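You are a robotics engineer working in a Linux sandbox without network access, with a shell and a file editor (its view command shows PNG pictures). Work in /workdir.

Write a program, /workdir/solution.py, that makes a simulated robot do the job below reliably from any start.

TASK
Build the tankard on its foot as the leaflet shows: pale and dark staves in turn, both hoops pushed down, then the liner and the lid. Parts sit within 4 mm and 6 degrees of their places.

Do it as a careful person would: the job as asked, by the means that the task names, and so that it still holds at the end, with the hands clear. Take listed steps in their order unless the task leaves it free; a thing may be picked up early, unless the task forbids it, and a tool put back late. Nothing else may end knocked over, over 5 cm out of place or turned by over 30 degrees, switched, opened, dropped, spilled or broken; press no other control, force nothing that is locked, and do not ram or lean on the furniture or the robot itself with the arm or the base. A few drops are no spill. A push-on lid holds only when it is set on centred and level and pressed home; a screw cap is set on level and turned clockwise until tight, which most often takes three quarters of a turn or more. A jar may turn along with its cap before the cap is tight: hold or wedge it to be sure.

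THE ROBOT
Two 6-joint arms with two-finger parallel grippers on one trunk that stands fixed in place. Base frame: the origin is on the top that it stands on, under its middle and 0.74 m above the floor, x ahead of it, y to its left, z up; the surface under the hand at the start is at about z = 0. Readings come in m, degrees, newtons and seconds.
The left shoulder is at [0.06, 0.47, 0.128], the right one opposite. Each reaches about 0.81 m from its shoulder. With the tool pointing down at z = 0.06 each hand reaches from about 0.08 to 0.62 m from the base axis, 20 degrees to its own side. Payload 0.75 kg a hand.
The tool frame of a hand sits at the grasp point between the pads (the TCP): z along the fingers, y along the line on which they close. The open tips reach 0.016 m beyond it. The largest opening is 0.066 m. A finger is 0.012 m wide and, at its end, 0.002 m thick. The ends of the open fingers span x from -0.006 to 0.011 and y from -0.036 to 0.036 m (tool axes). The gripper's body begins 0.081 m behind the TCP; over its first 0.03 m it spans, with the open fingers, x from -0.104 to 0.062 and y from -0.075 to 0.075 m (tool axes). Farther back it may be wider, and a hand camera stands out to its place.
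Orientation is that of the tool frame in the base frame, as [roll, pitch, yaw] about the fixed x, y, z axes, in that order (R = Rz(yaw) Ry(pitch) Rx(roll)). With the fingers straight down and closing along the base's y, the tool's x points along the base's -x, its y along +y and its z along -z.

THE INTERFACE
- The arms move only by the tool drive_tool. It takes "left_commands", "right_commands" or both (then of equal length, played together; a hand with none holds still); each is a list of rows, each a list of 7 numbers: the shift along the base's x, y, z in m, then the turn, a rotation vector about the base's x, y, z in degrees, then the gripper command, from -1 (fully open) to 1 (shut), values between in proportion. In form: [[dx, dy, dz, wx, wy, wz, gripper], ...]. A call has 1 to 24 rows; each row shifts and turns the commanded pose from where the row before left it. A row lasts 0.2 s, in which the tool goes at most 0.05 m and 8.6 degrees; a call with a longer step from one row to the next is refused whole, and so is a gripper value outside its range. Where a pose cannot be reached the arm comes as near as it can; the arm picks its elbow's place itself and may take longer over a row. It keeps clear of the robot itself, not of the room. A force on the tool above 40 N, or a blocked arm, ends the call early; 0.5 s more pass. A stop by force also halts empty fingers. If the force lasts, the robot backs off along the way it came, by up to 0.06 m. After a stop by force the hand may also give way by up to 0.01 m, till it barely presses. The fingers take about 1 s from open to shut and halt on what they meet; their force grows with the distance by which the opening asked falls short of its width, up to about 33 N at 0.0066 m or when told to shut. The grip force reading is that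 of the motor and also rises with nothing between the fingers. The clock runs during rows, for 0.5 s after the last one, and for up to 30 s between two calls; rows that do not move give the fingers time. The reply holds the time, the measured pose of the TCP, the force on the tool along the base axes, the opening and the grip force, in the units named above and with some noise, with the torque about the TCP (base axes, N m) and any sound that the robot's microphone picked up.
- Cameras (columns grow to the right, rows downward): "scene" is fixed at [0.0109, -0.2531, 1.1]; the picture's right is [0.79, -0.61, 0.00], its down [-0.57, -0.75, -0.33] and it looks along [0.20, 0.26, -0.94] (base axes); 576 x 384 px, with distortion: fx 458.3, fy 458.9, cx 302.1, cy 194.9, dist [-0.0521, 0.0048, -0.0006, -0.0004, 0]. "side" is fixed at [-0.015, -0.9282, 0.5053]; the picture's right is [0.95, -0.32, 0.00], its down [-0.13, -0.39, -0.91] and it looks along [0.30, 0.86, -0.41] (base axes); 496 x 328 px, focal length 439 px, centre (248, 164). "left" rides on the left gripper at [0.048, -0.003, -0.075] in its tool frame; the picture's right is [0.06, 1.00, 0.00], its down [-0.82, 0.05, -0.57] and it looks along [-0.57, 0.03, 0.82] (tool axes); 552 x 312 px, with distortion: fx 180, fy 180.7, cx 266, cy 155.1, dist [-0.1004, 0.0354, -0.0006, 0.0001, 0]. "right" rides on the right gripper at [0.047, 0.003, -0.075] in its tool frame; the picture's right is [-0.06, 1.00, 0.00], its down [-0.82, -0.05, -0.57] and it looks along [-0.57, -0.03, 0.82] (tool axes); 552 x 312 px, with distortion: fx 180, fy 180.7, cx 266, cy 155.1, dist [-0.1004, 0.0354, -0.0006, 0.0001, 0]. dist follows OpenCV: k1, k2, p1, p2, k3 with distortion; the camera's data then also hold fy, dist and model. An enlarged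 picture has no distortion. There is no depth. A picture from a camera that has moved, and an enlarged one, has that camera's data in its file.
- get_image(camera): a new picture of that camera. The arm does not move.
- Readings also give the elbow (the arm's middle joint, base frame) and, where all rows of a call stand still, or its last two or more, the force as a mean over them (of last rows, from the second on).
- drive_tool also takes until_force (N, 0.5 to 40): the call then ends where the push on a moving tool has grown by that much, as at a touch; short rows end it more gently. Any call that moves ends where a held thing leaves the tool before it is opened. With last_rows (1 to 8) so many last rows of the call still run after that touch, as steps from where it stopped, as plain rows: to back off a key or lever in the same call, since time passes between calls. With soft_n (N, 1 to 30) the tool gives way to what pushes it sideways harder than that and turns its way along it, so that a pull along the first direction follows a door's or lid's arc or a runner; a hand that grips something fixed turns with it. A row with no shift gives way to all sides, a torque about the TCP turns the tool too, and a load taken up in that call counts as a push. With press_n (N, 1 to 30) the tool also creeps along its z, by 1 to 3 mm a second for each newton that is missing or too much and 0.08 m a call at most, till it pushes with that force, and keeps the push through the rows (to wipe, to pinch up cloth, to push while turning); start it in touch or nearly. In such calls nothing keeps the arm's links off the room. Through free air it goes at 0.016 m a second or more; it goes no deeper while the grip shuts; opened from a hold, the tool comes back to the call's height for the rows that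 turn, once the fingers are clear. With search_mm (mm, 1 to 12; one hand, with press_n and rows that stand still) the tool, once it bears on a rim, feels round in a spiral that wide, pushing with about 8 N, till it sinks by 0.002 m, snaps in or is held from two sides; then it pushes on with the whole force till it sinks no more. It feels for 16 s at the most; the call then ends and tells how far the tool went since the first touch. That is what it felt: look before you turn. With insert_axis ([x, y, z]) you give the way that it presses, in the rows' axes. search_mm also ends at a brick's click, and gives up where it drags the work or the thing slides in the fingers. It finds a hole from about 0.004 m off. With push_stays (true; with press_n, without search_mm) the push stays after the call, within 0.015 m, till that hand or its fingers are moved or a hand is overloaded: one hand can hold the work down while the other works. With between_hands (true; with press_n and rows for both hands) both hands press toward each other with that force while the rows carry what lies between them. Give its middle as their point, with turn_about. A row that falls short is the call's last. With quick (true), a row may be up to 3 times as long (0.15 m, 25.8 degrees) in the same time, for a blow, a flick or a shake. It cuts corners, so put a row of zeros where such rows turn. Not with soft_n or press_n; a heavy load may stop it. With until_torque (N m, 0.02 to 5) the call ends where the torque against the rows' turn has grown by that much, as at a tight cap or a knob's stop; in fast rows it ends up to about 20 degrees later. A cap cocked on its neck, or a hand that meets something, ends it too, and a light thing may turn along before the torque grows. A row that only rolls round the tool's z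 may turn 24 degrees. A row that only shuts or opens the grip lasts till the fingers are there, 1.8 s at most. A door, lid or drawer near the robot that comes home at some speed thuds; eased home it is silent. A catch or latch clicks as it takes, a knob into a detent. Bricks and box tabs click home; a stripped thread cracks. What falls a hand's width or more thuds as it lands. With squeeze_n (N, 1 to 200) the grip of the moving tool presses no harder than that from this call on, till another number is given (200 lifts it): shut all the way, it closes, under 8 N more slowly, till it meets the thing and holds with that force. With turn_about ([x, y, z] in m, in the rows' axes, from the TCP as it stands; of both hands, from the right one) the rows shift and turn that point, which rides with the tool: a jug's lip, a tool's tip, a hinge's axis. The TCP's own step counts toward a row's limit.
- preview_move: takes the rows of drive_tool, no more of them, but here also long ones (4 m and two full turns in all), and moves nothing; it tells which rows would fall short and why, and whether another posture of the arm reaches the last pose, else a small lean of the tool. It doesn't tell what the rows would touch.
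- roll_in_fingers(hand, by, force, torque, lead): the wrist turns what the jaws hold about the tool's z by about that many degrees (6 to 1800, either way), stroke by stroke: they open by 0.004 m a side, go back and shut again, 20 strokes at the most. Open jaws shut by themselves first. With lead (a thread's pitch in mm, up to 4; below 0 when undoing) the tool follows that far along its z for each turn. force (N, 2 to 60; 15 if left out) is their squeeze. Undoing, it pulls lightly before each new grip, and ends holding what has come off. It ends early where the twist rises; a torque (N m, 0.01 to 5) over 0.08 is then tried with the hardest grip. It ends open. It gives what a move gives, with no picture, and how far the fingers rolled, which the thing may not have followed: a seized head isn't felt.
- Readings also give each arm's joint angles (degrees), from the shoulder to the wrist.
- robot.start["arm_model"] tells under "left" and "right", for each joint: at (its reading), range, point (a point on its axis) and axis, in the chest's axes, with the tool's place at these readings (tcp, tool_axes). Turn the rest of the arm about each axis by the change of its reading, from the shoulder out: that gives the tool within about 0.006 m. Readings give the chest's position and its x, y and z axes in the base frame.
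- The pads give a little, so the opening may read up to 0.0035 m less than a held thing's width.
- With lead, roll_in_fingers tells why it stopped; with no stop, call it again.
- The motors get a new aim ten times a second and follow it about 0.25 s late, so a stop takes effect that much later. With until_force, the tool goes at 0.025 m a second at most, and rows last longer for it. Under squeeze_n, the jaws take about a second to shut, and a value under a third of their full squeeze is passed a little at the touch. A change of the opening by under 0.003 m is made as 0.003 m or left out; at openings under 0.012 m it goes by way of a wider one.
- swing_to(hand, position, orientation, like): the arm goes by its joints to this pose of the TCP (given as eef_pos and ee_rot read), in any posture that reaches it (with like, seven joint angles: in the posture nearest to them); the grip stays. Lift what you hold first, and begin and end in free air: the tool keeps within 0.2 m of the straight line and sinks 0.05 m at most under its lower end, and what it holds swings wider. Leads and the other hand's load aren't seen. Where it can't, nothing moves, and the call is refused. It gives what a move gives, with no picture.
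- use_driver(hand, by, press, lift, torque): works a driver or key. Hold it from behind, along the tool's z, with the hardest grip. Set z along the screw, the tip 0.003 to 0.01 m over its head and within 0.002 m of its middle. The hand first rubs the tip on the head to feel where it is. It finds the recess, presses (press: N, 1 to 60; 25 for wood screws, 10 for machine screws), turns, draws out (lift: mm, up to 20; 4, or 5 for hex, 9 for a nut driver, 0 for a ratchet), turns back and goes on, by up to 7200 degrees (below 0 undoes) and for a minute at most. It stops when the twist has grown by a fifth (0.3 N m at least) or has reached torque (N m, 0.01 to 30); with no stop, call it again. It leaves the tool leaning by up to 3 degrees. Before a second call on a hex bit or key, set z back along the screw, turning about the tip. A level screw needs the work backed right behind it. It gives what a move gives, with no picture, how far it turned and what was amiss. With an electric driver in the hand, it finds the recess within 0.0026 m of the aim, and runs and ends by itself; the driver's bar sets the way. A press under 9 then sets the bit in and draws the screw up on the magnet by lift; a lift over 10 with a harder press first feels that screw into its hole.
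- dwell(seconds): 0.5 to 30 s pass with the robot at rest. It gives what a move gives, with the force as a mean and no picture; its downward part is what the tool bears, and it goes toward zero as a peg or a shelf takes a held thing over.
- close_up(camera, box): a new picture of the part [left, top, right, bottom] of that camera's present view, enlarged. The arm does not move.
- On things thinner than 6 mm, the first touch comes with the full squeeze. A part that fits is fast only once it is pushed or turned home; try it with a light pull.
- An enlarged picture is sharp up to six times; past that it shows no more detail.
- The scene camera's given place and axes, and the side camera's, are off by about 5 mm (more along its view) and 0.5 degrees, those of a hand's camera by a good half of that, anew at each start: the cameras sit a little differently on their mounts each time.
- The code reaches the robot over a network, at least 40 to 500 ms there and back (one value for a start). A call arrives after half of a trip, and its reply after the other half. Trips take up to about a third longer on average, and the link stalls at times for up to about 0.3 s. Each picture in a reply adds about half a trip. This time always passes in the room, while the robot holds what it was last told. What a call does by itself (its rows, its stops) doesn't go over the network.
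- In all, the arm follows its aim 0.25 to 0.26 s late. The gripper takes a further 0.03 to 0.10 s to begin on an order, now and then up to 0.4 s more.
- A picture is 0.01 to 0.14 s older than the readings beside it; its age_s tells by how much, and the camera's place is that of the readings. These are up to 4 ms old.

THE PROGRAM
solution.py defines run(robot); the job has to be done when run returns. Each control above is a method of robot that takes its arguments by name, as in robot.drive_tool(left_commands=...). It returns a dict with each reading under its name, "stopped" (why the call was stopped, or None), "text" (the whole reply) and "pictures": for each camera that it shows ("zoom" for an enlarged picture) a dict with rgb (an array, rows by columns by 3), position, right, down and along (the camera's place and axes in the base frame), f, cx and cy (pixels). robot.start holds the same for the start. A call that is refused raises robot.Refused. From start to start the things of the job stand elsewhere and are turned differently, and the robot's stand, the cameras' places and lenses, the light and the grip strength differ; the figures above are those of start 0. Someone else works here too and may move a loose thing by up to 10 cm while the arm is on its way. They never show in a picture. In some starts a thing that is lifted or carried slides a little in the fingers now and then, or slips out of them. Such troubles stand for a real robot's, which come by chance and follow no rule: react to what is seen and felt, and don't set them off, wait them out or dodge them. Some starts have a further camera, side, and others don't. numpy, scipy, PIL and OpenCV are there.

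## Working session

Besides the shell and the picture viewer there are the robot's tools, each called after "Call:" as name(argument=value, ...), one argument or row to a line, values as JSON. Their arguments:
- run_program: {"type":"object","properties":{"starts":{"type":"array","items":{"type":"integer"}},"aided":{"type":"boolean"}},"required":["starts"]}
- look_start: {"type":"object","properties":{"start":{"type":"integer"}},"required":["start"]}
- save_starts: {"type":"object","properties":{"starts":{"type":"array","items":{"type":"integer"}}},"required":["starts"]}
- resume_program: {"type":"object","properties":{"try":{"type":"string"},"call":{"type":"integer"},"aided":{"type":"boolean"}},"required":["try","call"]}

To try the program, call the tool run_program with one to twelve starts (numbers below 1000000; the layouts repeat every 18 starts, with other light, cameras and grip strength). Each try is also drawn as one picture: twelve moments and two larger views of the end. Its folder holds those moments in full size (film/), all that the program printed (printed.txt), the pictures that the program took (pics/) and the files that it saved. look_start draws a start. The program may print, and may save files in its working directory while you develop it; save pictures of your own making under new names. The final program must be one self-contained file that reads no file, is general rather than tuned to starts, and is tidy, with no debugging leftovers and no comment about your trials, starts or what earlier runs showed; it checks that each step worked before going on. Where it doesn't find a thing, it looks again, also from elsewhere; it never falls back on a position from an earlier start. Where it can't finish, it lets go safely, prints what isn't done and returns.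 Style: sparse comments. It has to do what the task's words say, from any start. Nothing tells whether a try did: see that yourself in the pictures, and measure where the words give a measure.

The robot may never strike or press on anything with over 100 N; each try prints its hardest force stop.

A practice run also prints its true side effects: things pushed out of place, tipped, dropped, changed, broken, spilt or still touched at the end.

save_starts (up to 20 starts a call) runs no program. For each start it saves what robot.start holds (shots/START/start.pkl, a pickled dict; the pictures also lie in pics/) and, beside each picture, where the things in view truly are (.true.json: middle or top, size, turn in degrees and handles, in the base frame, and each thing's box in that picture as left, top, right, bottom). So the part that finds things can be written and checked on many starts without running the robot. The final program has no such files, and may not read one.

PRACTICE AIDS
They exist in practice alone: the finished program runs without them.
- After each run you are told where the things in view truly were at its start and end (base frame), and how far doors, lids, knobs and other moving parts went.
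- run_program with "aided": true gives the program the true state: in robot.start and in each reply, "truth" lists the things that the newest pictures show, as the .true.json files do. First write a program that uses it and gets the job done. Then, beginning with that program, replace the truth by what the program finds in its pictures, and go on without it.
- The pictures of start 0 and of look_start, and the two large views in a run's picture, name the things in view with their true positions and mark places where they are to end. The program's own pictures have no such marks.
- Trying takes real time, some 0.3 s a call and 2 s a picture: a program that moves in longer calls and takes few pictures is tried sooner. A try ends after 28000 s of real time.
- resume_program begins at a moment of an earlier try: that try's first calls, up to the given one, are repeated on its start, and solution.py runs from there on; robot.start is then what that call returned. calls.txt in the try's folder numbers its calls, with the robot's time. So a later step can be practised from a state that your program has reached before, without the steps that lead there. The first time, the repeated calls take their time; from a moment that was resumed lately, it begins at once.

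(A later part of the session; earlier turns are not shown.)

```bash
cd /workdir && cat src/h_parts.py e11.py dev_tail.py mk.sh mkr.sh st.sh lib.py
```

```text
    # -- the loose parts

    def scan(self, arm):
        """Looks from here for the parts whose places are not known."""
        view, bench = arm.look(), self.bench
        keep('scan', view, cam=arm.camera())
        for name in ("handle hoop", "plain hoop", "liner", "lid"):
            if name in bench.loose or name in bench.fitted:
                continue
            part, ground = PARTS[name], bench.ground(0.02)

            def free(P):
                return ((ground.near[..., -1][ground.cells(P)] < 0.021) & (norm(P, axis=-1) > 0.075)
                        & (norm((P - arm.camera()[:3, 3])[..., :2], axis=-1) < 0.4))
            for T in spot(view, arm.camera(), arm.clear, free, part):
                X = apply(inv(arm.camera()) @ T, part.shape.points)
                if (view.shows(X) & arm.clear(X)).mean() > 0.7:
                    fit = self.see(arm, part.shape, T, spread_of([0.005, 0.005, 0.002], [1.5, 1.5, 6], inv(pose(R=T[:3, :3]))))
                    note('SPOT', name, T[:3, 3] * 1e3, fit.pose[:3, 3] * 1e3, round(fit.share, 2))
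                    if fit.share > 0.55 and fit.count > 40:
                        bench.loose[name] = fit.pose
                        break

    def find(self, name):
        """Looks for a part, and for the others that lie on its side."""
        for side in np.array([1, -1, 1]) * PARTS[name].side:
            arm = self.arms[side]
            if name in self.bench.loose:
                return
            arm.set_grip(OPEN)
            for k, _ in enumerate(self.tour(arm, SEARCH_VIEWS)):
                self.scan(arm)
                missing = [n for n in PARTS if PARTS[n].side == side and n not in (*self.bench.loose, *self.bench.fitted)]
                if name in self.bench.loose and (not missing or k > 3):
                    return
        raise Trouble(f"the {name} was not found")

    def plan_part(self, name):
        """The arm, the part's pose as the grasp meets it, the grasp, and the part's pose at its place."""
        part, T = PARTS[name], self.bench.loose[name]
        ground, plans = self.bench.ground(0.008, [T]), []
        for arm, (cost, grasp) in itertools.product(self.arms.values(), part.grasps):
            lifts = part.mouth - part.home[2, 3] + np.array([0.025, 0])
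            there, home = self.easiest(arm, [(0, part.home @ S @ grasp) for S in part.same], ground, part.opening, lifts)
            if there < np.inf:
                here, source = self.easiest(arm, [(0, T @ S @ grasp) for S in part.same], ground, part.opening, (0.04, 0))
                plans.append((cost + here + there + 20 * (arm.sign != part.side), arm, source @ inv(grasp), grasp, home @ inv(grasp)))
        cost, *plan = min(plans, key=lambda plan: plan[0], default=(np.inf,))
        if cost == np.inf:
            raise Trouble(f"the {name} cannot be taken as it lies")
        note('PLAN', name, cost, plan[0].side, deg(np.arccos(-plan[2][2, 2])), deg(heading(plan[1])), (plan[3] @ plan[2])[:2, 3] * 1e3)
        return plan

    def pick_part(self, arm, name, source, grasp):
        part, loose = PARTS[name], self.bench.loose
        back = unit(UP - (source @ grasp)[:3, 2])
        arm.set_grip(part.opening)
        self.travel(arm, moved(source @ grasp, back * 0.04))
        level = inv(pose(R=source[:3, :3]))
        fit = self.see(arm, part.shape, source, spread_of([0.004, 0.004, 0.002], [1, 1, 3], level), [loose[name]])
        del loose[name]
        if fit.share < 0.55:
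            raise Lost(f"the {name} has been moved")
        self.grip(arm, part.shape, fit.pose, grasp, back, part.width)
        self.see_held(arm)

    def place_part(self, arm, name, home):
        """The plain hoop slides down by itself; the other parts are taken to their places in the hand."""
        part, watcher = PARTS[name], self.other(arm)
        mouth = raised(home, part.mouth - home[2, 3])
        wait = raised(mouth, 0.035 if arm.joints_for(raised(mouth, 0.035) @ inv(arm.held))[1] > 0.002 else 0.025)
        self.travel(arm, wait @ inv(arm.held), 0.024)
        self.watch(watcher)
        try:
            self.enter(arm, mouth, np.zeros(3), wait, UP * 0.005, part.depth, 0.0008, watcher)
            if name in ("handle hoop", "liner"):
                arm.go(raised(home, 0.012) @ inv(arm.held), step=0.005)
                self.measure(arm, watcher)
                arm.settle(home @ inv(arm.held), apply(arm.held, part.shape.top), 0.007, UP * 0.005, 0.0007)
            if name != "plain hoop":
                top = apply(arm.held, part.shape.top)
                arm.sink(top, apply(home, part.shape.top)[2] - part.press)
                note('seat', (apply(arm.tool(), top) - apply(home, part.shape.top)) * 1e3, deg(turn_of((arm.tool() @ arm.held @ inv(home))[:3, :3])), arm.force)
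        except Lost as lost:
            print(f"{name}: {lost}")
        self.bench.fitted[name] = mouth
        self.let_go(arm, part.width + (0.01 if name == "plain hoop" else 0.018))
        self.stand_back(arm)

    def inspect(self, name):
        """Measures with both cameras how a part sits on the tankard; tells how far off it is, where 1 is the most allowed."""
        part, fitted = PARTS[name], self.bench.fitted
        span = 0.01 if name == "lid" else part.mouth - part.home[2, 3]
        spread = spread_of([0.0015, 0.0015, 0.004], 3, pose(part.shape.top))
        room = np.vstack([apply(raised(part.home, z), part.shape.points) for z in (0, min(span, 0.03 if name == "liner" else 1))])
        views = [(arm, arm.zoom(apply(inv(arm.camera()), room[room[:, 2] > (name == "liner") * 0.11]))) for arm in self.arms.values()]
        found = []
        for T in [raised(part.home, z) for z in np.arange(0, span + 0.01, 0.012)]:
            fits = [self.see(arm, part.shape, T, spread, [fitted[name]], view) for arm, view in views]
            found.append((np.mean([fit.share for fit in fits]), T @ fuse([fit for fit in fits if fit.share > 0.5], spread)))
            if found[-1][0] > 0.68:
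                break
        share, fitted[name] = max(found, key=lambda pair: pair[0])
        if share < 0.5:
            del fitted[name]
            raise Lost(f"the {name} is not on the tankard")
        miss = apply(fitted[name], part.shape.top) - apply(part.home, part.shape.top)
        note('INSPECT', name, share, miss * 1e3, deg(turn_of(fitted[name][:3, :3] @ part.home[:3, :3].T)))
        tell(name)
        return max(miss[2] / 0.0045, norm(miss[:2]) / 0.005, lean(fitted[name]) / rad(5.5))

    def push_poses(self, name, arm):
        """Ways to push a part down at its rim, as (cost, fingertip, the tool at the touch, the tool clear of it).

        The handle hoop is high up, where a slanting push would lean the staves. It gets one open finger,
        right under the wrist, while the other hangs in the tankard.
        """
        (r, z), T = PARTS[name].rim, self.bench.fitted[name]
        for azimuth in np.arange(45, 181, 15) * arm.sign:
            out, touch = polar(1, rad(azimuth)), apply(T, polar(r, rad(azimuth) - heading(T), z))
            cost = -8000 * (touch - apply(T, UP * z))[2]
            if name != "handle hoop":
                for tilt in (25, 35) if abs(azimuth + 90) > 40 or "handle hoop" not in self.bench.fitted else ():
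                    R = pinch(touch, 0, azimuth, tilt)[:3, :3]
                    yield cost + tilt, NIB, pose(touch - R @ NIB, R), pose(touch - R @ NIB + (out + UP) * 0.02, R)
            elif abs(azimuth + 90) > 20:
                over = touch + out * 0.005 + UP * ((LINER_TOP if "liner" in self.bench.fitted else STAVE_TOP) + 0.014 - touch[2])
                for side, tilt in itertools.product((1, -1), (0, 10)):
                    tip = TIPS + [0, side * (PUSH_OPENING / 2 + 0.001), 0]
                    R = turn(np.cross(UP, out) * rad(7)) @ pinch(touch, 0, azimuth + 90 * side, tilt)[:3, :3]
                    yield 2 * cost + 3 * tilt, tip, pose(touch - R @ tip, R), pose(over - R @ tip, R)

    def push(self, name):
        """Pushes a part down where it is highest."""
        part, bench = PARTS[name], self.bench
        ground = bench.ground(0.008, [*bench.standing.values(), *bench.fitted.values()])
        opening = PUSH_OPENING * (name == "handle hoop")
        cost, arm, tip, T, clear = min(((cost + self.strain(arm, way[1:], ground, opening), arm, *way)
                                        for arm in self.arms.values() for cost, *way in self.push_poses(name, arm)), key=lambda plan: plan[0])
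        if cost == np.inf:
            raise Trouble(f"the {name} is out of reach")
        touch = apply(T, tip)
        out = unit(touch * [1, 1, 0])
        arm.set_grip(opening)
        self.travel(arm, clear)
        self.fix(arm)
        arm.go(moved(T, out * 0.005 + UP * 0.013), step=0.008, gently=True)
        if arm.settle(T, tip, 0.008, (out + UP) * 0.004, 0.0008) < 0.002:
            arm.sink(tip, max(part.home[2, 3] + part.rim[1], touch[2] - 0.01) - (0.008 if opening else 0.004))
        note('PUSH', name, arm.side, cost, deg(np.arctan2(out[1], out[0])), (apply(arm.tool(), tip) - touch) @ np.c_[out, np.cross(UP, out), UP] * 1e3, arm.force)
        arm.go(moved(arm.tool(), out * 0.004 + UP * 0.01), clear, step=0.008, gently=True)
        self.stand_back(arm)

    def drive_home(self, name, least):
        """Pushes a part at least so often, and on till it sits well."""
        for pushes in range(6):
            if self.inspect(name) < (0.8 if pushes < least + 1 else 1) and pushes >= least:
                return
            if pushes < 5:
                self.push(name)
        raise Trouble(f"the {name} does not go down")

    def fit_part(self, name):
        for attempts_left in range(5, -1, -1):
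            try:
                self.find(name)
                arm, source, grasp, home = self.plan_part(name)
                self.pick_part(arm, name, source, grasp)
                self.place_part(arm, name, home)
                self.drive_home(name, "hoop" in name)
                if name == "liner":
                    self.drive_home("handle hoop", 0)
                return
            except Trouble as trouble:
                note('RETRY', name, str(trouble))
                if name in self.bench.fitted or not attempts_left:
                    raise
                for arm in self.arms.values():
                    if arm.load:
                        self.put_back(arm)

def main(robot):
    job=Job(robot); set_foot(job); job.calibrate()
    try:
        job.build_staves(); tell('staves'); save_job(job)
        for name in PARTS:
            job.fit_part(name); save_job(job,name.split()[0]+'.pkl')
        for arm in job.arms.values(): job.park(arm)
        tell('end'); print('done')
    except Trouble as e:
        note('TROUBLE',str(e)); print(e); tell('fail')
        for arm in job.arms.values(): keep('fail',arm.look(),cam=arm.camera())


# ---- dev logging
import pickle
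LOG=[]
class Rec:
    def __init__(s,robot): s._r=robot; s.start=robot.start; s.Refused=robot.Refused; s.n=0; s.last=None
    def __getattr__(s,name):
        f=getattr(s._r,name)
        def g(**k):
            r=f(**k); s.n+=1
            if 'truth' in r and r.get('pictures'): s.truth=r['truth']
            if r.get('stopped'): note('STOP',name,r['stopped'])
            if 'left_eef_pos' in r:
                s.last=r
                ex=[l for l in r['text'].split('\n') if not l.startswith(('t:','left','right','chest'))]
                if ex: note('TEXT',ex)
            return r
        return g
REC=None; LINES=[]
def note(*a):
    with np.printoptions(precision=2,suppress=True,linewidth=200):
        LINES.append(f'[{REC.n if REC else 0}] '+' '.join(f'{x:.2f}' if isinstance(x,float) else str(x) for x in a))
def keep(tag,view,**k):
    v=View.__new__(View); v.__dict__.update(view.__dict__); v.rgb=view.rgb.astype(np.uint8)
    LOG.append(dict(tag=tag,n=REC.n,view=v.__dict__,**k))
TRACE=[]; FOOTXY=[]
_read=Arm.read
def _traced(self,reply):
    _read(self,reply)
    if hasattr(self,'command') and not reply['stopped']:
        TRACE.append(np.r_[REC.n,self.sign,self.aim(),self.q,self.force,reply[self.side+'_moment'],self.way,self.load is not None])
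Arm.read=_traced
def shape_name(shape): return ([k for k,v in globals().items() if v is shape]+['ring'])[0]
def context(job,arm,shape,spread,but):
    return dict(shape=shape_name(shape),spread=spread,side=arm.sign,hands=[(a.tool(),a.width,a.load and a.load is not shape and shape_name(a.load),a.held) for a in job.arms.values()],things=[(shape_name(s),T) for s,T in job.bench.things(but)])
def tell(tag):
    if 'truth' not in REC.start: return
    things=REC.get_image(camera='scene')['truth']
    things=things['things'] if isinstance(things,dict) else things
    if not FOOTXY: FOOTXY.append(FOOT_GUESS[0])
    f=np.r_[FOOTXY[0],0]; out=[]
    st=[t for t in things if 'stave' in t['name'] and norm((np.array(t['centre'])-f)[:2])<0.07]
    if st: out+=[len(st),'staves',(np.mean([t['centre'] for t in st],0)-f)*1e3,'zmax',max(t['centre'][2] for t in st)*1e3,'tilt',max(t['tilt'] for t in st)]
    for t in things:
        if 'stave' not in t['name'] and norm((np.array(t['centre'])-f)[:2])<0.07: out+=['|',t['name'].split()[0],(np.array(t['centre'])-f)*1e3,t['tilt']]+[t['yaw']]*('handle' in t['name'])
    note('TRUTH',tag,*out)
FOOT_GUESS=[]
def set_foot(job):
    p=job.bench.jig[:2,3]; FOOT_GUESS[:]=[np.array([min((.27,.32,.37),key=lambda v:abs(v-p[0])),min((.01,-.04),key=lambda v:abs(v-p[1]))])]
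def run(robot):
    global REC
    REC=Rec(robot)
    try: main(REC)
    except Exception:
        import traceback; LINES.append(traceback.format_exc()); print(traceback.format_exc()[-600:])
    finally:
        open('log.txt','w').write('\n'.join(LINES)+'\n'); pickle.dump(LOG,open('log.pkl','wb')); np.save('trace.npy',np.array(TRACE))
def save_job(job,name='job.pkl'):
    def flat(o):
        return {k:(flat(v) if isinstance(v,View) else v) for k,v in o.__dict__.items() if k not in('robot','rgb','load')}
    d=dict(n=REC.n,arms={s:flat(a) for s,a in job.arms.items()},bench=flat(job.bench))
    pickle.dump(d,open(name,'wb'))
def load_job(robot,blob):
    import base64
    d=pickle.loads(base64.b64decode(blob))
    def make(c,x):
        o=c.__new__(c); o.__dict__.update(x); return o
    REC.n=d["n"]; job=Job.__new__(Job); job.robot=robot; job.bench=make(Bench,{'loose':{},'fitted':{},**d['bench']}); job.arms={}
    for s,x in d['arms'].items():
        a=job.arms[s]=make(Arm,x); a.lens=make(View,x['lens']); a.robot=robot; a.load=None; a.held=a.sits=None; a.sign=s
    set_foot(job); return job
#!/bin/bash
# dev build: src + experiment file + logging tail
cd /workdir; cat src/*.py $1 dev_tail.py > solution.py; python3 -c "import ast;ast.parse(open('solution.py').read())"
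#!/bin/bash
# dev build for resume_program: mkr.sh exp.py job.pkl
cd /workdir; ./mk.sh $1; echo "BLOB='$(base64 -w0 $2)'" >> solution.py
python3 -c "import pickle;print('call',pickle.load(open('$2','rb'))['n'])"
#!/bin/bash
# one line per start of a run: st.sh 024
for d in /workdir/runs/$1_start*; do echo "${d##*start}: $(grep -c 'settle' $d/log.txt)s $(grep -c 'PUSH' $d/log.txt)p $(grep -c 'DETOUR' $d/log.txt)d $(grep -h 'JAM\|RETRY\|TROUBLE\|STOP\|Error' $d/log.txt | cut -c1-70 | tr '\n' ';') $(grep 'TRUTH \(end\|fail\)' $d/log.txt | sed 's/.*TRUTH//; s/staves.*zmax//; s/  */ /g; s/\.00//g' | cut -c1-170)"; done
import glob,pickle,sys
exec(''.join(open(f).read() for f in sorted(glob.glob('/workdir/src/*.py'))))
from PIL import Image
np.set_printoptions(precision=2,suppress=True,linewidth=200)
class Fake:
    def __init__(s,n): s.start=pickle.load(open(f'/workdir/shots/{n}/start.pkl','rb'))
def view_of(e):
    v=View.__new__(View); v.__dict__.update(e['view']); v.rgb=v.rgb.astype(np.float32); return v
import functools
@functools.lru_cache(8)
def logof(run): return pickle.load(open((glob.glob(f'/workdir/runs/{run}/log.pkl')+glob.glob(f'/workdir/runs/{run}*/log.pkl'))[0],'rb'))
def mont(ims,n,out='/workdir/v/a.png'):
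    w=max(i.shape[1] for i in ims);h=max(i.shape[0] for i in ims)
    W=np.zeros((h*((len(ims)+n-1)//n),w*n,3),np.uint8)
    for k,i in enumerate(ims): W[h*(k//n):h*(k//n)+i.shape[0],w*(k%n):w*(k%n)+i.shape[1]]=np.clip(i if i.ndim==3 else i[...,None],0,255)
    Image.fromarray(W).save(out)
def draw(v,T=None,P=None,k=1,im=None,col=(255,255,0)):
    if im is None: im=cv2.resize(v.rgb.astype(np.uint8),None,fx=k,fy=k,interpolation=cv2.INTER_CUBIC)
    if T is not None:
        X=apply(T,P[:,:3])
        for u in v.pixels(X)[v.shows(X,0)]:
            x,y=np.round((u+.5)*k-.5).astype(int); im[y:y+1+(k>1.5),x:x+1+(k>1.5)]=col
    return im
def note(*a): pass
def keep(*a,**k): pass
def tell(*a): pass
def context(*a): return {}
def resee(e,spread=None,T0=None,shape=None):
    """repeat a logged see()"""
    G=globals(); shape=shape or G[e['shape']]; T0=e['T0'] if T0 is None else T0
    solids=[solid(T,finger_corners(w,s)) for T,w,_,_ in e['hands'] for s in (1,-1)]+[G[n].solid(T@h) for T,_,n,h in e['hands'] if n]+[G[n].solid(T) for n,T in e['things']]
    model=lambda eye: unhidden(shape.edges(eye),eye,solids,e['cam']@T0)
    f=search([view_of(e)],model,T0,e['spread'] if spread is None else spread); f.E=model(inv(f.T)[:3,3]); return f
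def sheet(run,n=3,sel=slice(None),k=1,out='/workdir/v/a.png'):
    ims=[]
    for e in logof(run)[sel]:
        im=draw(view_of(e),e.get('T'),e.get('E'),k,col=(0,255,255)); cv2.putText(im,f"{e['n']} {e['tag']}",(5,20),0,.6,(255,255,0),2); ims.append(im)
    mont(ims,n,out)
import json,time
FOOT={0:(.32,-.04),4:(.32,-.04),17:(.32,-.04),6:(.32,.01),15:(.32,.01),2:(.37,-.04),10:(.37,-.04),14:(.37,-.04),13:(.27,.01),16:(.27,-.04)}
def truth_job(n):
    """job with the staves built and the loose parts at their true places"""
    job=Job(Fake(n)); B=job.bench; f=FOOT.get(n,(.37,.01)); th={}
    B.jig=pose([*f,0])
    for a in job.arms.values(): a.jig=B.jig; a.q=a.joints_for(pose([-0.1,0.33*a.sign,0.22],DOWN))[0]
    B.racked={}; B.standing={a:slot_place(a) for a in ORDER}
    for p in glob.glob(f'/workdir/shots/{n}/pics/*.true.json'):
        for t in json.load(open(p))['things']: th[t['name']]=t
    for name,part in PARTS.items():
        for k,t in th.items():
            if name in k:
                R=rz(rad(t['yaw']))
                if name=='handle hoop': R=R@(ry(rad(-28)) if 20<t['tilt']<40 else rx(np.pi) if t['tilt']>90 else np.eye(3))
                B.loose[name]=pose(np.array(t['centre'])-[*f,0]-R@part.shape.middle,R)
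    return job
def show(items,n=2,k=1.5,out='/workdir/v/a.png',dots=True):
    """items: (run, call, index among that call's entries)"""
    ims=[]
    for run,c,i in items:
        e=[e for e in logof(run) if e['n']==c][i]
        im=draw(view_of(e),e.get('T') if dots else None,e.get('E'),k,col=(0,255,255)); cv2.putText(im,f"{run[-2:]} {e['n']} {e['tag']}",(5,20),0,.6,(255,255,0),2); ims.append(im)
    mont(ims,n,out)
def saved_job(path):
    d=pickle.load(open(path,'rb'))
    def make(c,x):
        o=c.__new__(c); o.__dict__.update(x); return o
    job=Job.__new__(Job); job.bench=make(Bench,d['bench']); job.arms={}
    for s,x in d['arms'].items():
        a=job.arms[s]=make(Arm,x); a.lens=make(View,x['lens']); a.load=None
    return job
```

```bash
cd /workdir && cat src/b_vision.py src/c_jig.py src/c_parts.py src/c_shapes.py src/c_spot.py
```

```text
# ------------------------------------------------------------------ vision

class View:
    """One picture with its lens. Points are given in the camera's frame."""

    def __init__(self, picture):
        self.rgb = np.asarray(picture["rgb"]).astype(np.float32)
        self.f = np.array([picture["f"], picture.get("fy", picture["f"])], float)
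        self.c = np.array([picture["cx"], picture["cy"]], float) - 0.5
        self.dist = np.asarray(picture.get("dist", np.zeros(5)), float)
        self.size = np.array(self.rgb.shape[1::-1])
        u, _, v = np.linalg.svd(np.array([picture[k] for k in ("right", "down", "along")]).T)
        self.told = pose(picture["position"], u @ v)

    def pixels(self, X):
        xy = X[..., :2] / np.maximum(X[..., 2:], 1e-3)
        if self.dist.any():
            xy = np.clip(xy, -3, 3)
            x, y = xy[..., 0], xy[..., 1]
            k1, k2, p1, p2 = self.dist[:4]
            r = x * x + y * y
            k = 1 + k1 * r + k2 * r * r
            xy = np.stack([x * k + 2 * p1 * x * y + p2 * (r + 2 * x * x),
                           y * k + p1 * (r + 2 * y * y) + 2 * p2 * x * y], -1)
        return xy * self.f + self.c

    def shows(self, X, border=3):
        uv = self.pixels(X)
        return (X[..., 2] > 0.02) & np.all((uv > border) & (uv < self.size - 1 - border), -1)

    def colours(self, uv, image=None):
        uv = np.clip(uv, -5, 5000).astype(np.float32)
        flat = uv.reshape(-1, uv.shape[-2], 2)
        out = cv2.remap(self.rgb if image is None else image, flat[..., 0], flat[..., 1],
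                        cv2.INTER_LINEAR, borderMode=cv2.BORDER_REPLICATE)
        return out.reshape(uv.shape[:-1] + out.shape[2:])


def greenness(rgb):
    return (rgb[..., 1] - rgb[..., 0]) / (rgb[..., 1] + rgb[..., 0] + 20)


# What changes across an edge, from its inner side to its outer side.
ANY, GREEN_INSIDE, GREEN_OUTSIDE, DARK_INSIDE, DARK_OUTSIDE = range(5)
CONTRAST = np.array([[0, 0, 0], [1, -1, 0], [-1, 1, 0], [1, 0, 0], [-1, 0, 0]], np.float32)


def line(a, b, n, kind=ANY):
    """Edge samples, as rows of point, direction and kind; the inside lies to the left."""
    a, b = np.asarray(a, float), np.asarray(b, float)
    s = (np.arange(n)[:, None] + 0.5) / n
    return np.c_[a + s * (b - a), np.tile(unit(b - a), (n, 1)), np.full(n, kind)]


def circle(r, z, n, kind=ANY):
    a = np.arange(n) * 2 * np.pi / n
    c, s = np.cos(a), np.sin(a)
    return np.c_[r * c, r * s, np.full(n, z), -s, c, np.zeros(n), np.full(n, kind)]


def placed(T, edges):
    return np.c_[apply(T, edges[:, :3]), edges[:, 3:6] @ T[:3, :3].T, edges[:, 6]]


def solid(T, corners):
    """The convex hull of some points of a thing at T, as a test of which points it hides from an eye."""
    planes = np.unique(ConvexHull(corners).equations.round(7), axis=0) @ inv(T)

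    def hides(P, eye):
        rate = (P - eye) @ planes[:, :3].T
        t = -(planes[:, :3] @ eye + planes[:, 3]) / np.where(np.abs(rate) < 1e-9, 1e-9, rate)
        return np.where(rate < 0, t, 0).max(1).clip(0) < np.where(rate < 0, 1, t).min(1).clip(None, 1)
    return hides


def unhidden(edges, eye, solids, T=np.eye(4)):
    """Those edges of a thing at T that lie behind none of the solids."""
    for hides in solids:
        edges = edges[~hides(apply(T, edges[:, :3]), apply(T, eye))]
    return edges


def find_edges(view, T, edges, reach):
    """Looks across each model edge for the nearest strong one in the picture."""
    X = apply(T, edges[:, :3])
    uv = view.pixels(X)
    along = unit(view.pixels(X + 1e-4 * edges[:, 3:6] @ T[:3, :3].T) - uv)
    across = np.c_[-along[:, 1], along[:, 0]]
    s = np.arange(-reach - 3, reach + 3.01, 0.5)
    spots = uv[:, None] + s[:, None] * across[:, None]
    strip = sum(view.colours(spots + o * along[:, None]) for o in (-1, 0, 1)) / 3
    slope = 2 * gaussian_filter1d(strip, 1.5, axis=1, order=1)
    kind = edges[:, 6].astype(int)
    power = np.where((kind == ANY)[:, None], norm(slope, axis=2) / 1.5, (slope * CONTRAST[kind][:, None]).sum(2))
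    peak = np.zeros_like(power)
    peak[:, 6:-6] = power[:, 6:-6] * (power[:, 6:-6] >= np.maximum(power[:, 5:-7], power[:, 7:-5]))
    green = greenness(strip) > 0.025
    peak *= np.where((kind == GREEN_INSIDE)[:, None], np.roll(green, 5, 1), True)
    peak *= np.where((kind == GREEN_OUTSIDE)[:, None], np.roll(green, -5, 1), True)
    k = (np.sqrt(np.maximum(peak, 0)) * np.exp(-0.5 * (s / reach) ** 2)).argmax(1).clip(1, len(s) - 2)
    i = np.arange(len(k))
    a, b, c = power[i, k - 1], power[i, k], power[i, k + 1]
    offset = s[k] + 0.25 * np.clip((a - c) / np.minimum(a - 2 * b + c, -1e-6), -1, 1)
    return uv + offset[:, None] * across, across, peak[i, k] > 3.0


class Fit:
    """Pose T of a thing in the camera's frame, fitted to its edges.

    model(eye) gives the edges that can be seen from eye. spread is the prior's
    covariance in the thing's own frame.
    """

    def __init__(self, views, model, T, spread, reaches, start=None):
        prior = np.linalg.inv(spread)
        x = np.zeros(6) if start is None else twist_of(inv(T) @ start)
        self.T, self.cov = T @ twist(x), np.linalg.inv(prior)
        self.count, self.share, self.info, self.x = 0, 0.0, np.zeros((6, 6)), x
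        for reach in reaches:
            edges = model(inv(self.T)[:3, 3])
            found, total = [], 0
            for view in views:
                seen = edges[view.shows(apply(self.T, edges[:, :3]))]
                if len(seen):
                    uv, across, ok = find_edges(view, self.T, seen, reach)
                    found.append((view, seen[ok, :3], uv[ok], across[ok]))
                    total += len(seen)
            if not sum(len(f[1]) for f in found):
                self.count, self.share = 0, 0.0
                return

            def misses(y):
                M = T @ twist(y)
                return np.concatenate([((v.pixels(apply(M, P)) - uv) * n).sum(1) for v, P, uv, n in found])

            for scale in np.maximum(0.35, reach * np.array([0.4, 0.25, 0.15, 0.12])):
                r = misses(x)
                J = np.stack([(misses(x + d) - r) / 1e-5 for d in np.eye(6) * 1e-5], 1)
                w = 1 / (1 + (r / scale / 2) ** 2) ** 2 / (1.5 * scale) ** 2
                self.info = J.T @ (J * w[:, None])
                x = x - np.linalg.solve(self.info + prior, J.T @ (w * r) + prior @ x)
            self.T, self.cov = T @ twist(x), np.linalg.inv(self.info + prior)
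            self.count = int((np.abs(misses(x)) < 0.8).sum())
            self.share = self.count / total
        self.x = x


def spread_of(shifts, turns, frame=np.eye(4)):
    """Covariance of a pose from deviations in m and degrees, given in a frame that is fixed to the thing."""
    A = np.kron(np.eye(2), frame[:3, :3])
    A[:3, 3:] = np.cross(frame[:3, 3], frame[:3, :3].T).T
    return A @ np.diag(np.r_[np.broadcast_to(shifts, 3), rad(np.broadcast_to(turns, 3))] ** 2) @ A.T


def twists(X):
    M = np.tile(np.eye(4), (len(X), 1, 1))
    M[:, :3, :3], M[:, :3, 3] = Rotation.from_rotvec(X[:, 3:]).as_matrix(), X[:, :3]
    return M


def contrast(views, edges, poses, gap):
    """For each pose, how strongly the pictures change across the edges."""
    total = 0
    for view in views:
        turned = poses[:, :3, :3].transpose(0, 2, 1)
        X = edges[:, :3] @ turned + poses[:, None, :3, 3]
        uv = view.pixels(X)
        across = unit(view.pixels(X + 1e-4 * edges[:, 3:6] @ turned) - uv)[..., ::-1] * [-gap, gap]
        step = view.colours(uv + across) - view.colours(uv - across)
        kind = edges[:, 6].astype(int)
        power = np.where(kind == ANY, norm(step, axis=2) / 1.5, (step * CONTRAST[kind]).sum(2))
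        total = total + (np.tanh(power / 35) * view.shows(X)).mean(1)
    return total


def search(views, model, T, spread, draws=700):
    """A Fit that looks all over the prior, from coarse to fine."""
    rng, prior = np.random.default_rng(0), np.linalg.inv(spread)
    edges, fits = model(inv(T)[:3, 3])[::2], [Fit(views, model, T, spread, (6, 4, 2.5, 2))]
    if len(edges) < 8:
        return fits[0]
    uv = [views[0].pixels(apply(T @ M, edges[:, :3])) for M in twists(rng.multivariate_normal(np.zeros(6), spread, 40))]
    blur = np.median(norm(uv - np.mean(uv, 0), axis=2))
    reaches = [r for r in (20, 13, 8) if r < 1.2 * blur] + [5, 3, 2]
    fits.append(Fit(views, model, T, spread, reaches))
    for _ in range(3):
        X = np.zeros((1, 6))
        for k in range(4):
            X = X[rng.integers(len(X), size=draws)] + 0.45 ** k * rng.multivariate_normal(np.zeros(6), spread, draws)
            X = X[np.argsort(-contrast(views, edges, T @ twists(X), max(2, 0.4 * blur * 0.55 ** k)))[:25]]
            fits.append(Fit(views, model, T, spread, reaches[min(k, len(reaches) - 3):], T @ twist(X[0])))
        best = max(fits, key=lambda f: f.count - 0.5 * f.x @ prior @ f.x)
        if not 0.2 < best.share < 0.72:
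            break
    return best


def fuse(fits, spread):
    """One step from the prior pose that suits fits from several cameras, none of them trusted too far."""
    prior = np.linalg.inv(spread)
    info, pull = prior, np.zeros(6)
    for fit in fits:
        depth = np.r_[0.012 * inv(fit.T)[:3, 3], 0, 0, 0]
        soften = np.linalg.inv(9 * np.eye(6) + fit.info @ (fit.doubt + np.outer(depth, depth)))
        info, pull = info + soften @ fit.info, pull + soften @ (fit.info + prior) @ fit.x
    return twist(np.linalg.solve(info, pull))


# ----------------------------------------------------------------- the jig

PLATE_HALF, PLATE_TOP = 0.0698, 0.008
RACK_X, RACK_Y, RACK_HALF, RACK_TOP = 0.005, 0.145, (0.1448, 0.0179), 0.0197
FOOT_RADIUS, RIM_RADIUS, RIM_TOP = 0.0562, 0.0482, 0.0233
BOSS_RADIUS, BOSS_TOP = 0.0345, 0.0241
STAND, STAND_RADIUS, STAND_SHOULDER, STAND_TOP = np.array([-0.035, -0.262, 0]), 0.0493, 0.059, 0.07


def block_outline(middle, half, top, eye, pitch):
    corners = np.array([[-1, -1], [1, -1], [1, 1], [-1, 1]]) * half + middle
    out = []
    for a, b in zip(corners, np.roll(corners, -1, 0)):
        faces_eye = (b - a)[1] * (eye[0] - a[0]) - (b - a)[0] * (eye[1] - a[1]) > 0
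        z = 0.0012 if faces_eye else top
        out.append(line([*a, z], [*b, z], round(norm(b - a) / pitch), GREEN_INSIDE))
    return np.vstack(out)


def jig_edges(eye):
    rim = circle(FOOT_RADIUS, RIM_TOP, 60, GREEN_OUTSIDE)
    side = line([BOSS_RADIUS, -0.007, BOSS_TOP], [BOSS_RADIUS, 0.007, BOSS_TOP], 4, DARK_OUTSIDE)
    return np.vstack(
        [block_outline([0, 0], PLATE_HALF, PLATE_TOP, eye, 0.005),
         rim[(rim[:, :2] * (eye[:2] - rim[:, :2])).sum(1) < -0.0003],
         circle(RIM_RADIUS, RIM_TOP, 48, DARK_INSIDE)]
        + [block_outline([RACK_X, y], RACK_HALF, RACK_TOP, eye, 0.005) for y in (RACK_Y, -RACK_Y)]
        + [placed(pose(R=rz(rad(30 * k))), side) for k in range(12)])


def jig_patches(margin):
    """Points on the jig's green tops, and points on what is not green beside them."""
    x, y = [g.ravel() for g in np.mgrid[-0.2:0.201:0.008, -0.2:0.201:0.008]]
    rack = np.maximum(np.abs(x - RACK_X) - RACK_HALF[0], np.abs(np.abs(y) - RACK_Y) - RACK_HALF[1])
    plate = np.maximum(np.maximum(np.abs(x), np.abs(y)) - PLATE_HALF, FOOT_RADIUS - np.hypot(x, y))
    gap = np.minimum(rack, plate)
    P = np.c_[x, y, np.where(rack < plate, RACK_TOP, PLATE_TOP)]
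    return P[gap < -0.001], P[(gap > 0.005) & (gap < margin)]


def jig_scores(view, poses):
    """How well the green in the picture matches the jig at each of these poses in the camera's frame."""
    green = cv2.GaussianBlur(np.clip(greenness(view.rgb) / 0.05, 0, 1), (0, 0), 1.5)
    inside, outside = jig_patches(0.02)
    P = np.vstack([inside, outside])
    weight = np.r_[np.full(len(inside), 1 / len(inside)), np.full(len(outside), -1 / len(outside))]
    out = []
    for chunk in np.array_split(np.array(poses), len(poses) // 200 + 1):
        X = P @ chunk[:, :3, :3].transpose(0, 2, 1) + chunk[:, None, :3, 3]
        out.append((view.colours(view.pixels(X), green) * view.shows(X, 0)) @ weight)
    return np.concatenate(out)


def find_jig(view):
    """The jig's pose in the base frame from a picture, and how well it matched."""
    to_camera = inv(view.told)
    best = np.array([0.33, 0.0, 0.0])
    for span, step in (((0.2, 0.2, 0.2), (0.016, 0.016, 0.1)), ((0.016, 0.016, 0.06), (0.004, 0.004, 0.02))):
        grid = best + np.array(list(itertools.product(*[np.arange(-a, a + 1e-6, d) for a, d in zip(span, step)])))
        scores = jig_scores(view, [to_camera @ pose([x, y, 0], rz(a)) for x, y, a in grid])
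        best = grid[scores.argmax()]
    return pose([best[0], best[1], 0], rz(best[2])), scores.max()


# The fingertips' outline in the tool's frame.
TIP_Z, TIP_X, OPEN = 0.016, 0.0035, 0.066
TIPS, NIB = np.array([TIP_X, 0, TIP_Z]), np.array([-0.0014, 0, TIP_Z])


def finger_edges(eye):
    near, far, w = 0.0085, -0.0014, OPEN / 2
    one = np.vstack([line([far, w, TIP_Z], [near, w, TIP_Z], 8, DARK_INSIDE),
                     line([far - 0.0037, w, -0.006], [far - 0.0003, w, 0.014], 10, DARK_INSIDE),
                     line([near, w + 0.0032, 0.015], [near, w + 0.0185, 0.002], 10, DARK_INSIDE)])
    return np.vstack([one * [1, 1, 1, -1, -1, -1, 1], one * [1, -1, 1, 1, -1, 1, 1]])


def finger_corners(width, side, length=0.097):
    s = np.array([0, length]).repeat(4)
    x, back = np.tile([-1, 1], 4), np.tile([0, 0, 1, 1], 2)
    return np.c_[TIP_X + x * (0.005 + 0.28 * s), side * (width / 2 + 0.02 * s + back * (0.002 + 0.33 * s)), TIP_Z - s]


def between(corners, pairs, n):
    return np.vstack([np.linspace(corners[a], corners[b], n) for a, b in pairs])


def hand_points(width):
    """Points on the outside of the hand, in the tool's frame."""
    fingers = [between(finger_corners(width, s), [(k, k + 4) for k in range(4)], 7) for s in (1, -1)]
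    body = [[x, y, -0.081] for x in np.linspace(-0.104, 0.062, 7) for y in np.linspace(-0.075, 0.075, 6)]
    camera = [[x, y, z] for x, z in ((0.036, -0.066), (0.07, -0.058), (0.085, -0.08)) for y in (-0.025, 0, 0.025)]
    wrist = [polar(0.055, a, -0.2) for a in np.arange(6) * np.pi / 3]
    return np.vstack(fingers + [body, camera, wrist])


# --------------------------------------------------------------- the parts

SLOT_RADIUS, GROOVE_FLOOR, RACK_STAVE = 0.0348, 0.008, (0.138, 0.004)
STAVE_LENGTH, STAVE_HALF, TOP_TAPER = 0.125, 0.0092, 0.0006
# A stave's frame lies under the middle of its flat inner face, with x outward.
# Its three sections: thickness, from, to.
STAVE_SECTIONS = ((0.013, 0.002, 0.036), (0.011, 0.036, 0.096), (0.009, 0.096, 0.119))


def stave_point(thickness, angle, z):
    return polar(SLOT_RADIUS + thickness, angle, z) - [SLOT_RADIUS, 0, 0]


STAVE_CORE = np.array([stave_point(t, a, z) for a in (-0.25, 0.25) for t, z in
                       ((0.0015, 0), (0.012, 0), (0.0085, 0.118), (0.006, 0.1247), (0.002, 0.1247))])


def rack_place(side, k):
    return pose([RACK_X + (k - 2.5) * 0.045, side * RACK_STAVE[0], RACK_STAVE[1]], rz(side * np.pi / 2))


def slot_place(angle):
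    return pose(polar(SLOT_RADIUS, rad(angle), GROOVE_FLOOR), rz(rad(angle)))


def stave_edges(eye):
    half, top, out = rad(15), STAVE_LENGTH, []
    sight = eye[:2] + [SLOT_RADIUS, 0]
    facing = np.arctan2(sight[1], sight[0])
    for s in (1, -1):
        def across(inner, outer, z, n):
            return line(stave_point(inner, s * half, z), stave_point(outer, s * half, z), n)

        def upright(thickness, angle, low, high):
            return line(stave_point(thickness, angle, low + 0.002), stave_point(thickness, angle, high - 0.001),
                        int((high - low) / 0.004))

        side = np.sin(s * facing - half) > 0
        if side or eye[0] < 0:
            out.append(upright(0.0012, s * half, 0.002, 0.119))
        for thickness, low, high in STAVE_SECTIONS:
            graze = np.arccos(min(1, (SLOT_RADIUS + thickness) / norm(sight)))
            if side or abs(wrap(s * half - facing)) < graze:
                out.append(upright(thickness, s * half, low, high))
            elif abs(wrap(facing + s * graze)) < half:
                out.append(upright(thickness, facing + s * graze, low, high))
        if side:
            out += [across(0.0025, 0.012, 0.002, 12), across(0.0116, 0.0124, 0.036, 4), across(0.0095, 0.01, 0.096, 4)]
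        out.append(across(0.0025, 0.0058, top, 8) - [0, s * TOP_TAPER, 0, 0, 0, 0, 0])
    rim = [stave_point(0.0064, a, top) for a in np.linspace(-0.22, 0.22, 5)]
    out += [line(a, b, 2) for a, b in zip(rim, rim[1:])] + [line([0.0006, -0.008, top], [0.0006, 0.008, top], 8)]
    return np.vstack(out)


class Profile:
    """A counterclockwise outline in mm in the x-z plane, turned about z or, given a half width, drawn out along y."""
    CELL, LOW = 0.0005, np.array([-0.1, -0.1])

    def __init__(self, outline, kind, half=None):
        self.corners, self.kind, self.half = np.array(outline) / 1000, kind, half
        self.sides = np.roll(self.corners, -1, 0) - self.corners
        self.normals = unit(self.sides[:, ::-1] * [1, -1])
        self.raster = np.zeros((500, 500), np.uint8)
        cv2.fillPoly(self.raster, [np.round((self.corners - self.LOW) / self.CELL).astype(np.int32)], 1)
        self.raster = cv2.erode(self.raster, np.ones((3, 3), np.uint8))
        rows = []
        for (x, z), (dx, dz), before, after in zip(self.corners, self.sides, np.roll(self.normals, 1, 0), self.normals):
            convex = before[0] * after[1] > before[1] * after[0]
            before, after = np.insert(before, 1, 0), np.insert(after, 1, 0)
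            if half:
                n = int(np.hypot(dx, dz) / 0.002)
                rows += [np.r_[e, after, 0, s, 0] for s in (1, -1)
                         for e in line([x, s * half, z], [x + dx, s * half, z + dz], n, kind)]
                rows += [np.r_[e, before, after] for e in line([x, -half, z], [x, half, z], 6 * convex, kind)]
            elif convex and x > 0:
                turns = [rz(a) for a in np.linspace(0, 2 * np.pi, int(x / 0.0005), endpoint=False)]
                rows += [np.r_[R @ [x, 0, z], R[:, 1], kind, R @ before, R @ after] for R in turns]
        self.rows = np.array(rows)

    def holds(self, P):
        x = P[..., 0] if self.half else np.hypot(P[..., 0], P[..., 1])
        i, j = (np.round((v + 0.1) / self.CELL).astype(int).clip(0, 499) for v in (P[..., 2], x))
        return (self.raster[i, j] > 0) & (np.abs(P[..., 1]) < (self.half or 1) - self.CELL)

    def outline(self, eye):
        """The edges at which the surface turns away from the eye, with the body to their left."""
        first, second, sight = self.rows[:, 7:10], self.rows[:, 10:], eye - self.rows[:, :3]
        turning = (first * sight).sum(1) * (second * sight).sum(1) < 0
        edges, outward = [self.rows[turning, :7]], [(first + second)[turning]]
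        for (r, z), (dr, dz) in zip(self.corners, self.sides):
            graze = (r + dr / dz * (eye[2] - z)) / norm(eye[:2]) if dz > 0.003 and not self.half else 1
            for a in np.arctan2(eye[1], eye[0]) + np.array([1, -1]) * np.arccos(graze) if abs(graze) < 1 else ():
                edges.append(line(polar(r, a, z), polar(r + dr, a, z + dz), int(dz / 0.003), self.kind))
                outward.append(np.tile(polar(dz, a, -dr), (len(edges[-1]), 1)))
        edges = np.vstack(edges)
        edges[:, 3:6] *= np.sign((np.cross(edges[:, 3:6], eye - edges[:, :3]) * np.vstack(outward)).sum(1))[:, None]
        return edges


class Shape:
    def __init__(self, *profiles, creases=np.zeros((0, 7))):
        self.profiles, self.creases = profiles, creases
        points = np.vstack([p.rows[:, :3] for p in profiles])
        self.points = points[np.unique(np.round(points / 0.012), axis=0, return_index=True)[1]]
        self.middle, self.top = (points.min(0) + points.max(0)) / 2, UP * points[:, 2].max()
        self.size = norm(points - self.middle, axis=1).max()

    def hides(self, P, eye):
        way = unit(eye - P)
        nearest = ((self.middle - P) * way).sum(1, keepdims=True)
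        near = norm(P + nearest * way - self.middle, axis=1) < self.size
        reach = (nearest[near] + np.arange(-self.size, self.size, 0.002)).clip(0.003)
        out = np.zeros(len(P), bool)
        out[near] = np.any([p.holds(P[near, None] + way[near, None] * reach[..., None]).any(1) for p in self.profiles], 0)
        return out

    def solid(self, T):
        return lambda P, eye: self.hides(apply(inv(T), P), apply(inv(T), eye))

    def edges(self, eye):
        edges = np.vstack([p.outline(eye) for p in self.profiles] + [self.creases])
        return edges[~self.hides(edges[:, :3], eye)]


def band(inner, outer):
    return Profile([(inner, 0.2), (inner + 0.4, -0.2), (outer - 0.4, -0.2), (outer, 0.2), (outer, 15.8), (outer - 0.4, 16.2),
                    (inner + 0.4, 16.2), (inner, 15.8)], ANY)


PLAIN = Shape(band(47.2, 49.3))
HANDLED = Shape(band(45.2, 47.3),
                Profile([(47, 3.1), (70.7, 3.1), (76.2, -2.4), (76.2, -36.2), (70.6, -41.8), (53.4, -41.8), (53.4, -53.7),
                         (76.2, -53.7), (89, -40.9), (89, 3.5), (78, 14.5), (47, 14.5)], ANY, 0.0077))
LINER = Shape(Profile([(0, 0), (31, 0), (33.6, 8), (33.6, 126), (32.6, 127), (31.5, 127), (30.5, 126), (30.5, 4), (0, 4)], ANY),
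              creases=circle(0.0305, 0.1262, 60))
LID = Shape(Profile([(0, 0), (27, 0), (29.5, 8), (39, 8), (39, 14), (8.6, 14), (8.6, 25), (12, 28), (12, 40), (9, 43), (0, 43)], ANY))
STAVE = SimpleNamespace(edges=stave_edges, solid=lambda T: solid(T, STAVE_CORE),
                        points=between(STAVE_CORE, [(0, 4), (1, 2), (5, 9), (6, 7)], 8))


# ----------------------------------------------------- spotting loose parts

BRASS, WALNUT, STEEL = range(3)


def tints(rgb):
    """How much each pixel looks like brass, dark wood and steel."""
    r, g, b = np.moveaxis(np.log(cv2.GaussianBlur(rgb, (0, 0), 0.6) + 12), -1, 0)
    warm = (r - g > 0.1) & (g - b > 0.1)
    yellow = 2 * g - r - b
    yellow = yellow - (np.median(yellow[warm]) if warm.any() else 0)
    steel = (0.3 - (r - b)) / 0.25 * (r < np.log(240))
    brass = (yellow - cv2.medianBlur(yellow, 5).clip(None, 0)) * (cv2.erode(r - g, np.ones((5, 5))) > -0.02)
    brass = cv2.dilate(brass, np.ones((2, 2)))
    return np.dstack([(brass - 0.05) / 0.22, (-yellow - 0.03) / 0.15 * (r - g > 0.15), steel]).clip(0, 1).astype(np.float32)


def patch(tint, inside, *beside):
    """Points that should show a tint, and groups of points beside them that should not."""
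    return tint, [np.asarray(points)[:, :3] for points in (inside, *beside)]


def quarters(r, z):
    return np.split(circle(r, z, 16), 4)


def ring_patch(r):
    return patch(BRASS, np.vstack([circle(r, z, 24) for z in (0.004, 0.012)]), circle(0.015, 0.008, 8), *quarters(r + 0.022, 0.008))


def disc_patch(tint, r, z):
    return patch(tint, np.vstack([circle(r * k, z, 12) for k in (0.45, 0.85)]), *quarters(r + 0.014, z))


def spot(view, camera, clear, free, part):
    """The likeliest poses of a part at rest, the best first.

    clear tells which points of the camera's frame are not hidden, free where on the bench a part may lie.
    """
    image, cell, rim = tints(view.rgb), 0.004, 35
    x, y = np.mgrid[-0.55:0.42:cell, -0.68:0.68:cell]
    layers = {}

    def layer(k):
        if k not in layers:
            X = apply(inv(camera), np.dstack([x, y, np.full(x.shape, k * cell)]))
            shown = (view.shows(X, 0) & clear(X))[..., None].astype(np.float32)
            layers[k] = np.moveaxis(np.dstack([view.colours(view.pixels(X), image) * shown, shown]), -1, 0).copy()
        return layers[k]

    def mean(points, channel):
        return sum(layer(k)[channel, rim + i:i - rim, rim + j:j - rim] for i, j, k in np.round(points / cell).astype(int)) / len(points)

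    def score(T, tint, groups):
        inside, *beside = [apply(T, points) for points in groups]
        return (mean(inside, tint) - np.max([mean(points, tint) for points in beside], 0)).clip(0) ** (1 / len(part.patches))

    places, out = np.dstack([x, y, 0 * x])[rim:-rim, rim:-rim], []
    for rests in part.rests:
        scores = np.array([np.prod([score(T, *p) for p in part.patches], 0) for T in rests])
        best = scores.max(0) * (norm(places - STAND, axis=2) < 0.012 if rests[0][2, 3] > 0.055 else free(places))
        for _ in range(3):
            i, j = np.unravel_index(best.argmax(), best.shape)
            out.append((best[i, j], moved(rests[scores[:, i, j].argmax()], places[i, j])))
            best[max(0, i - 10):i + 10, max(0, j - 10):j + 10] = 0
    return [T for score, T in sorted(out, key=lambda found: -found[0])[:4] if score > 0.12]
```

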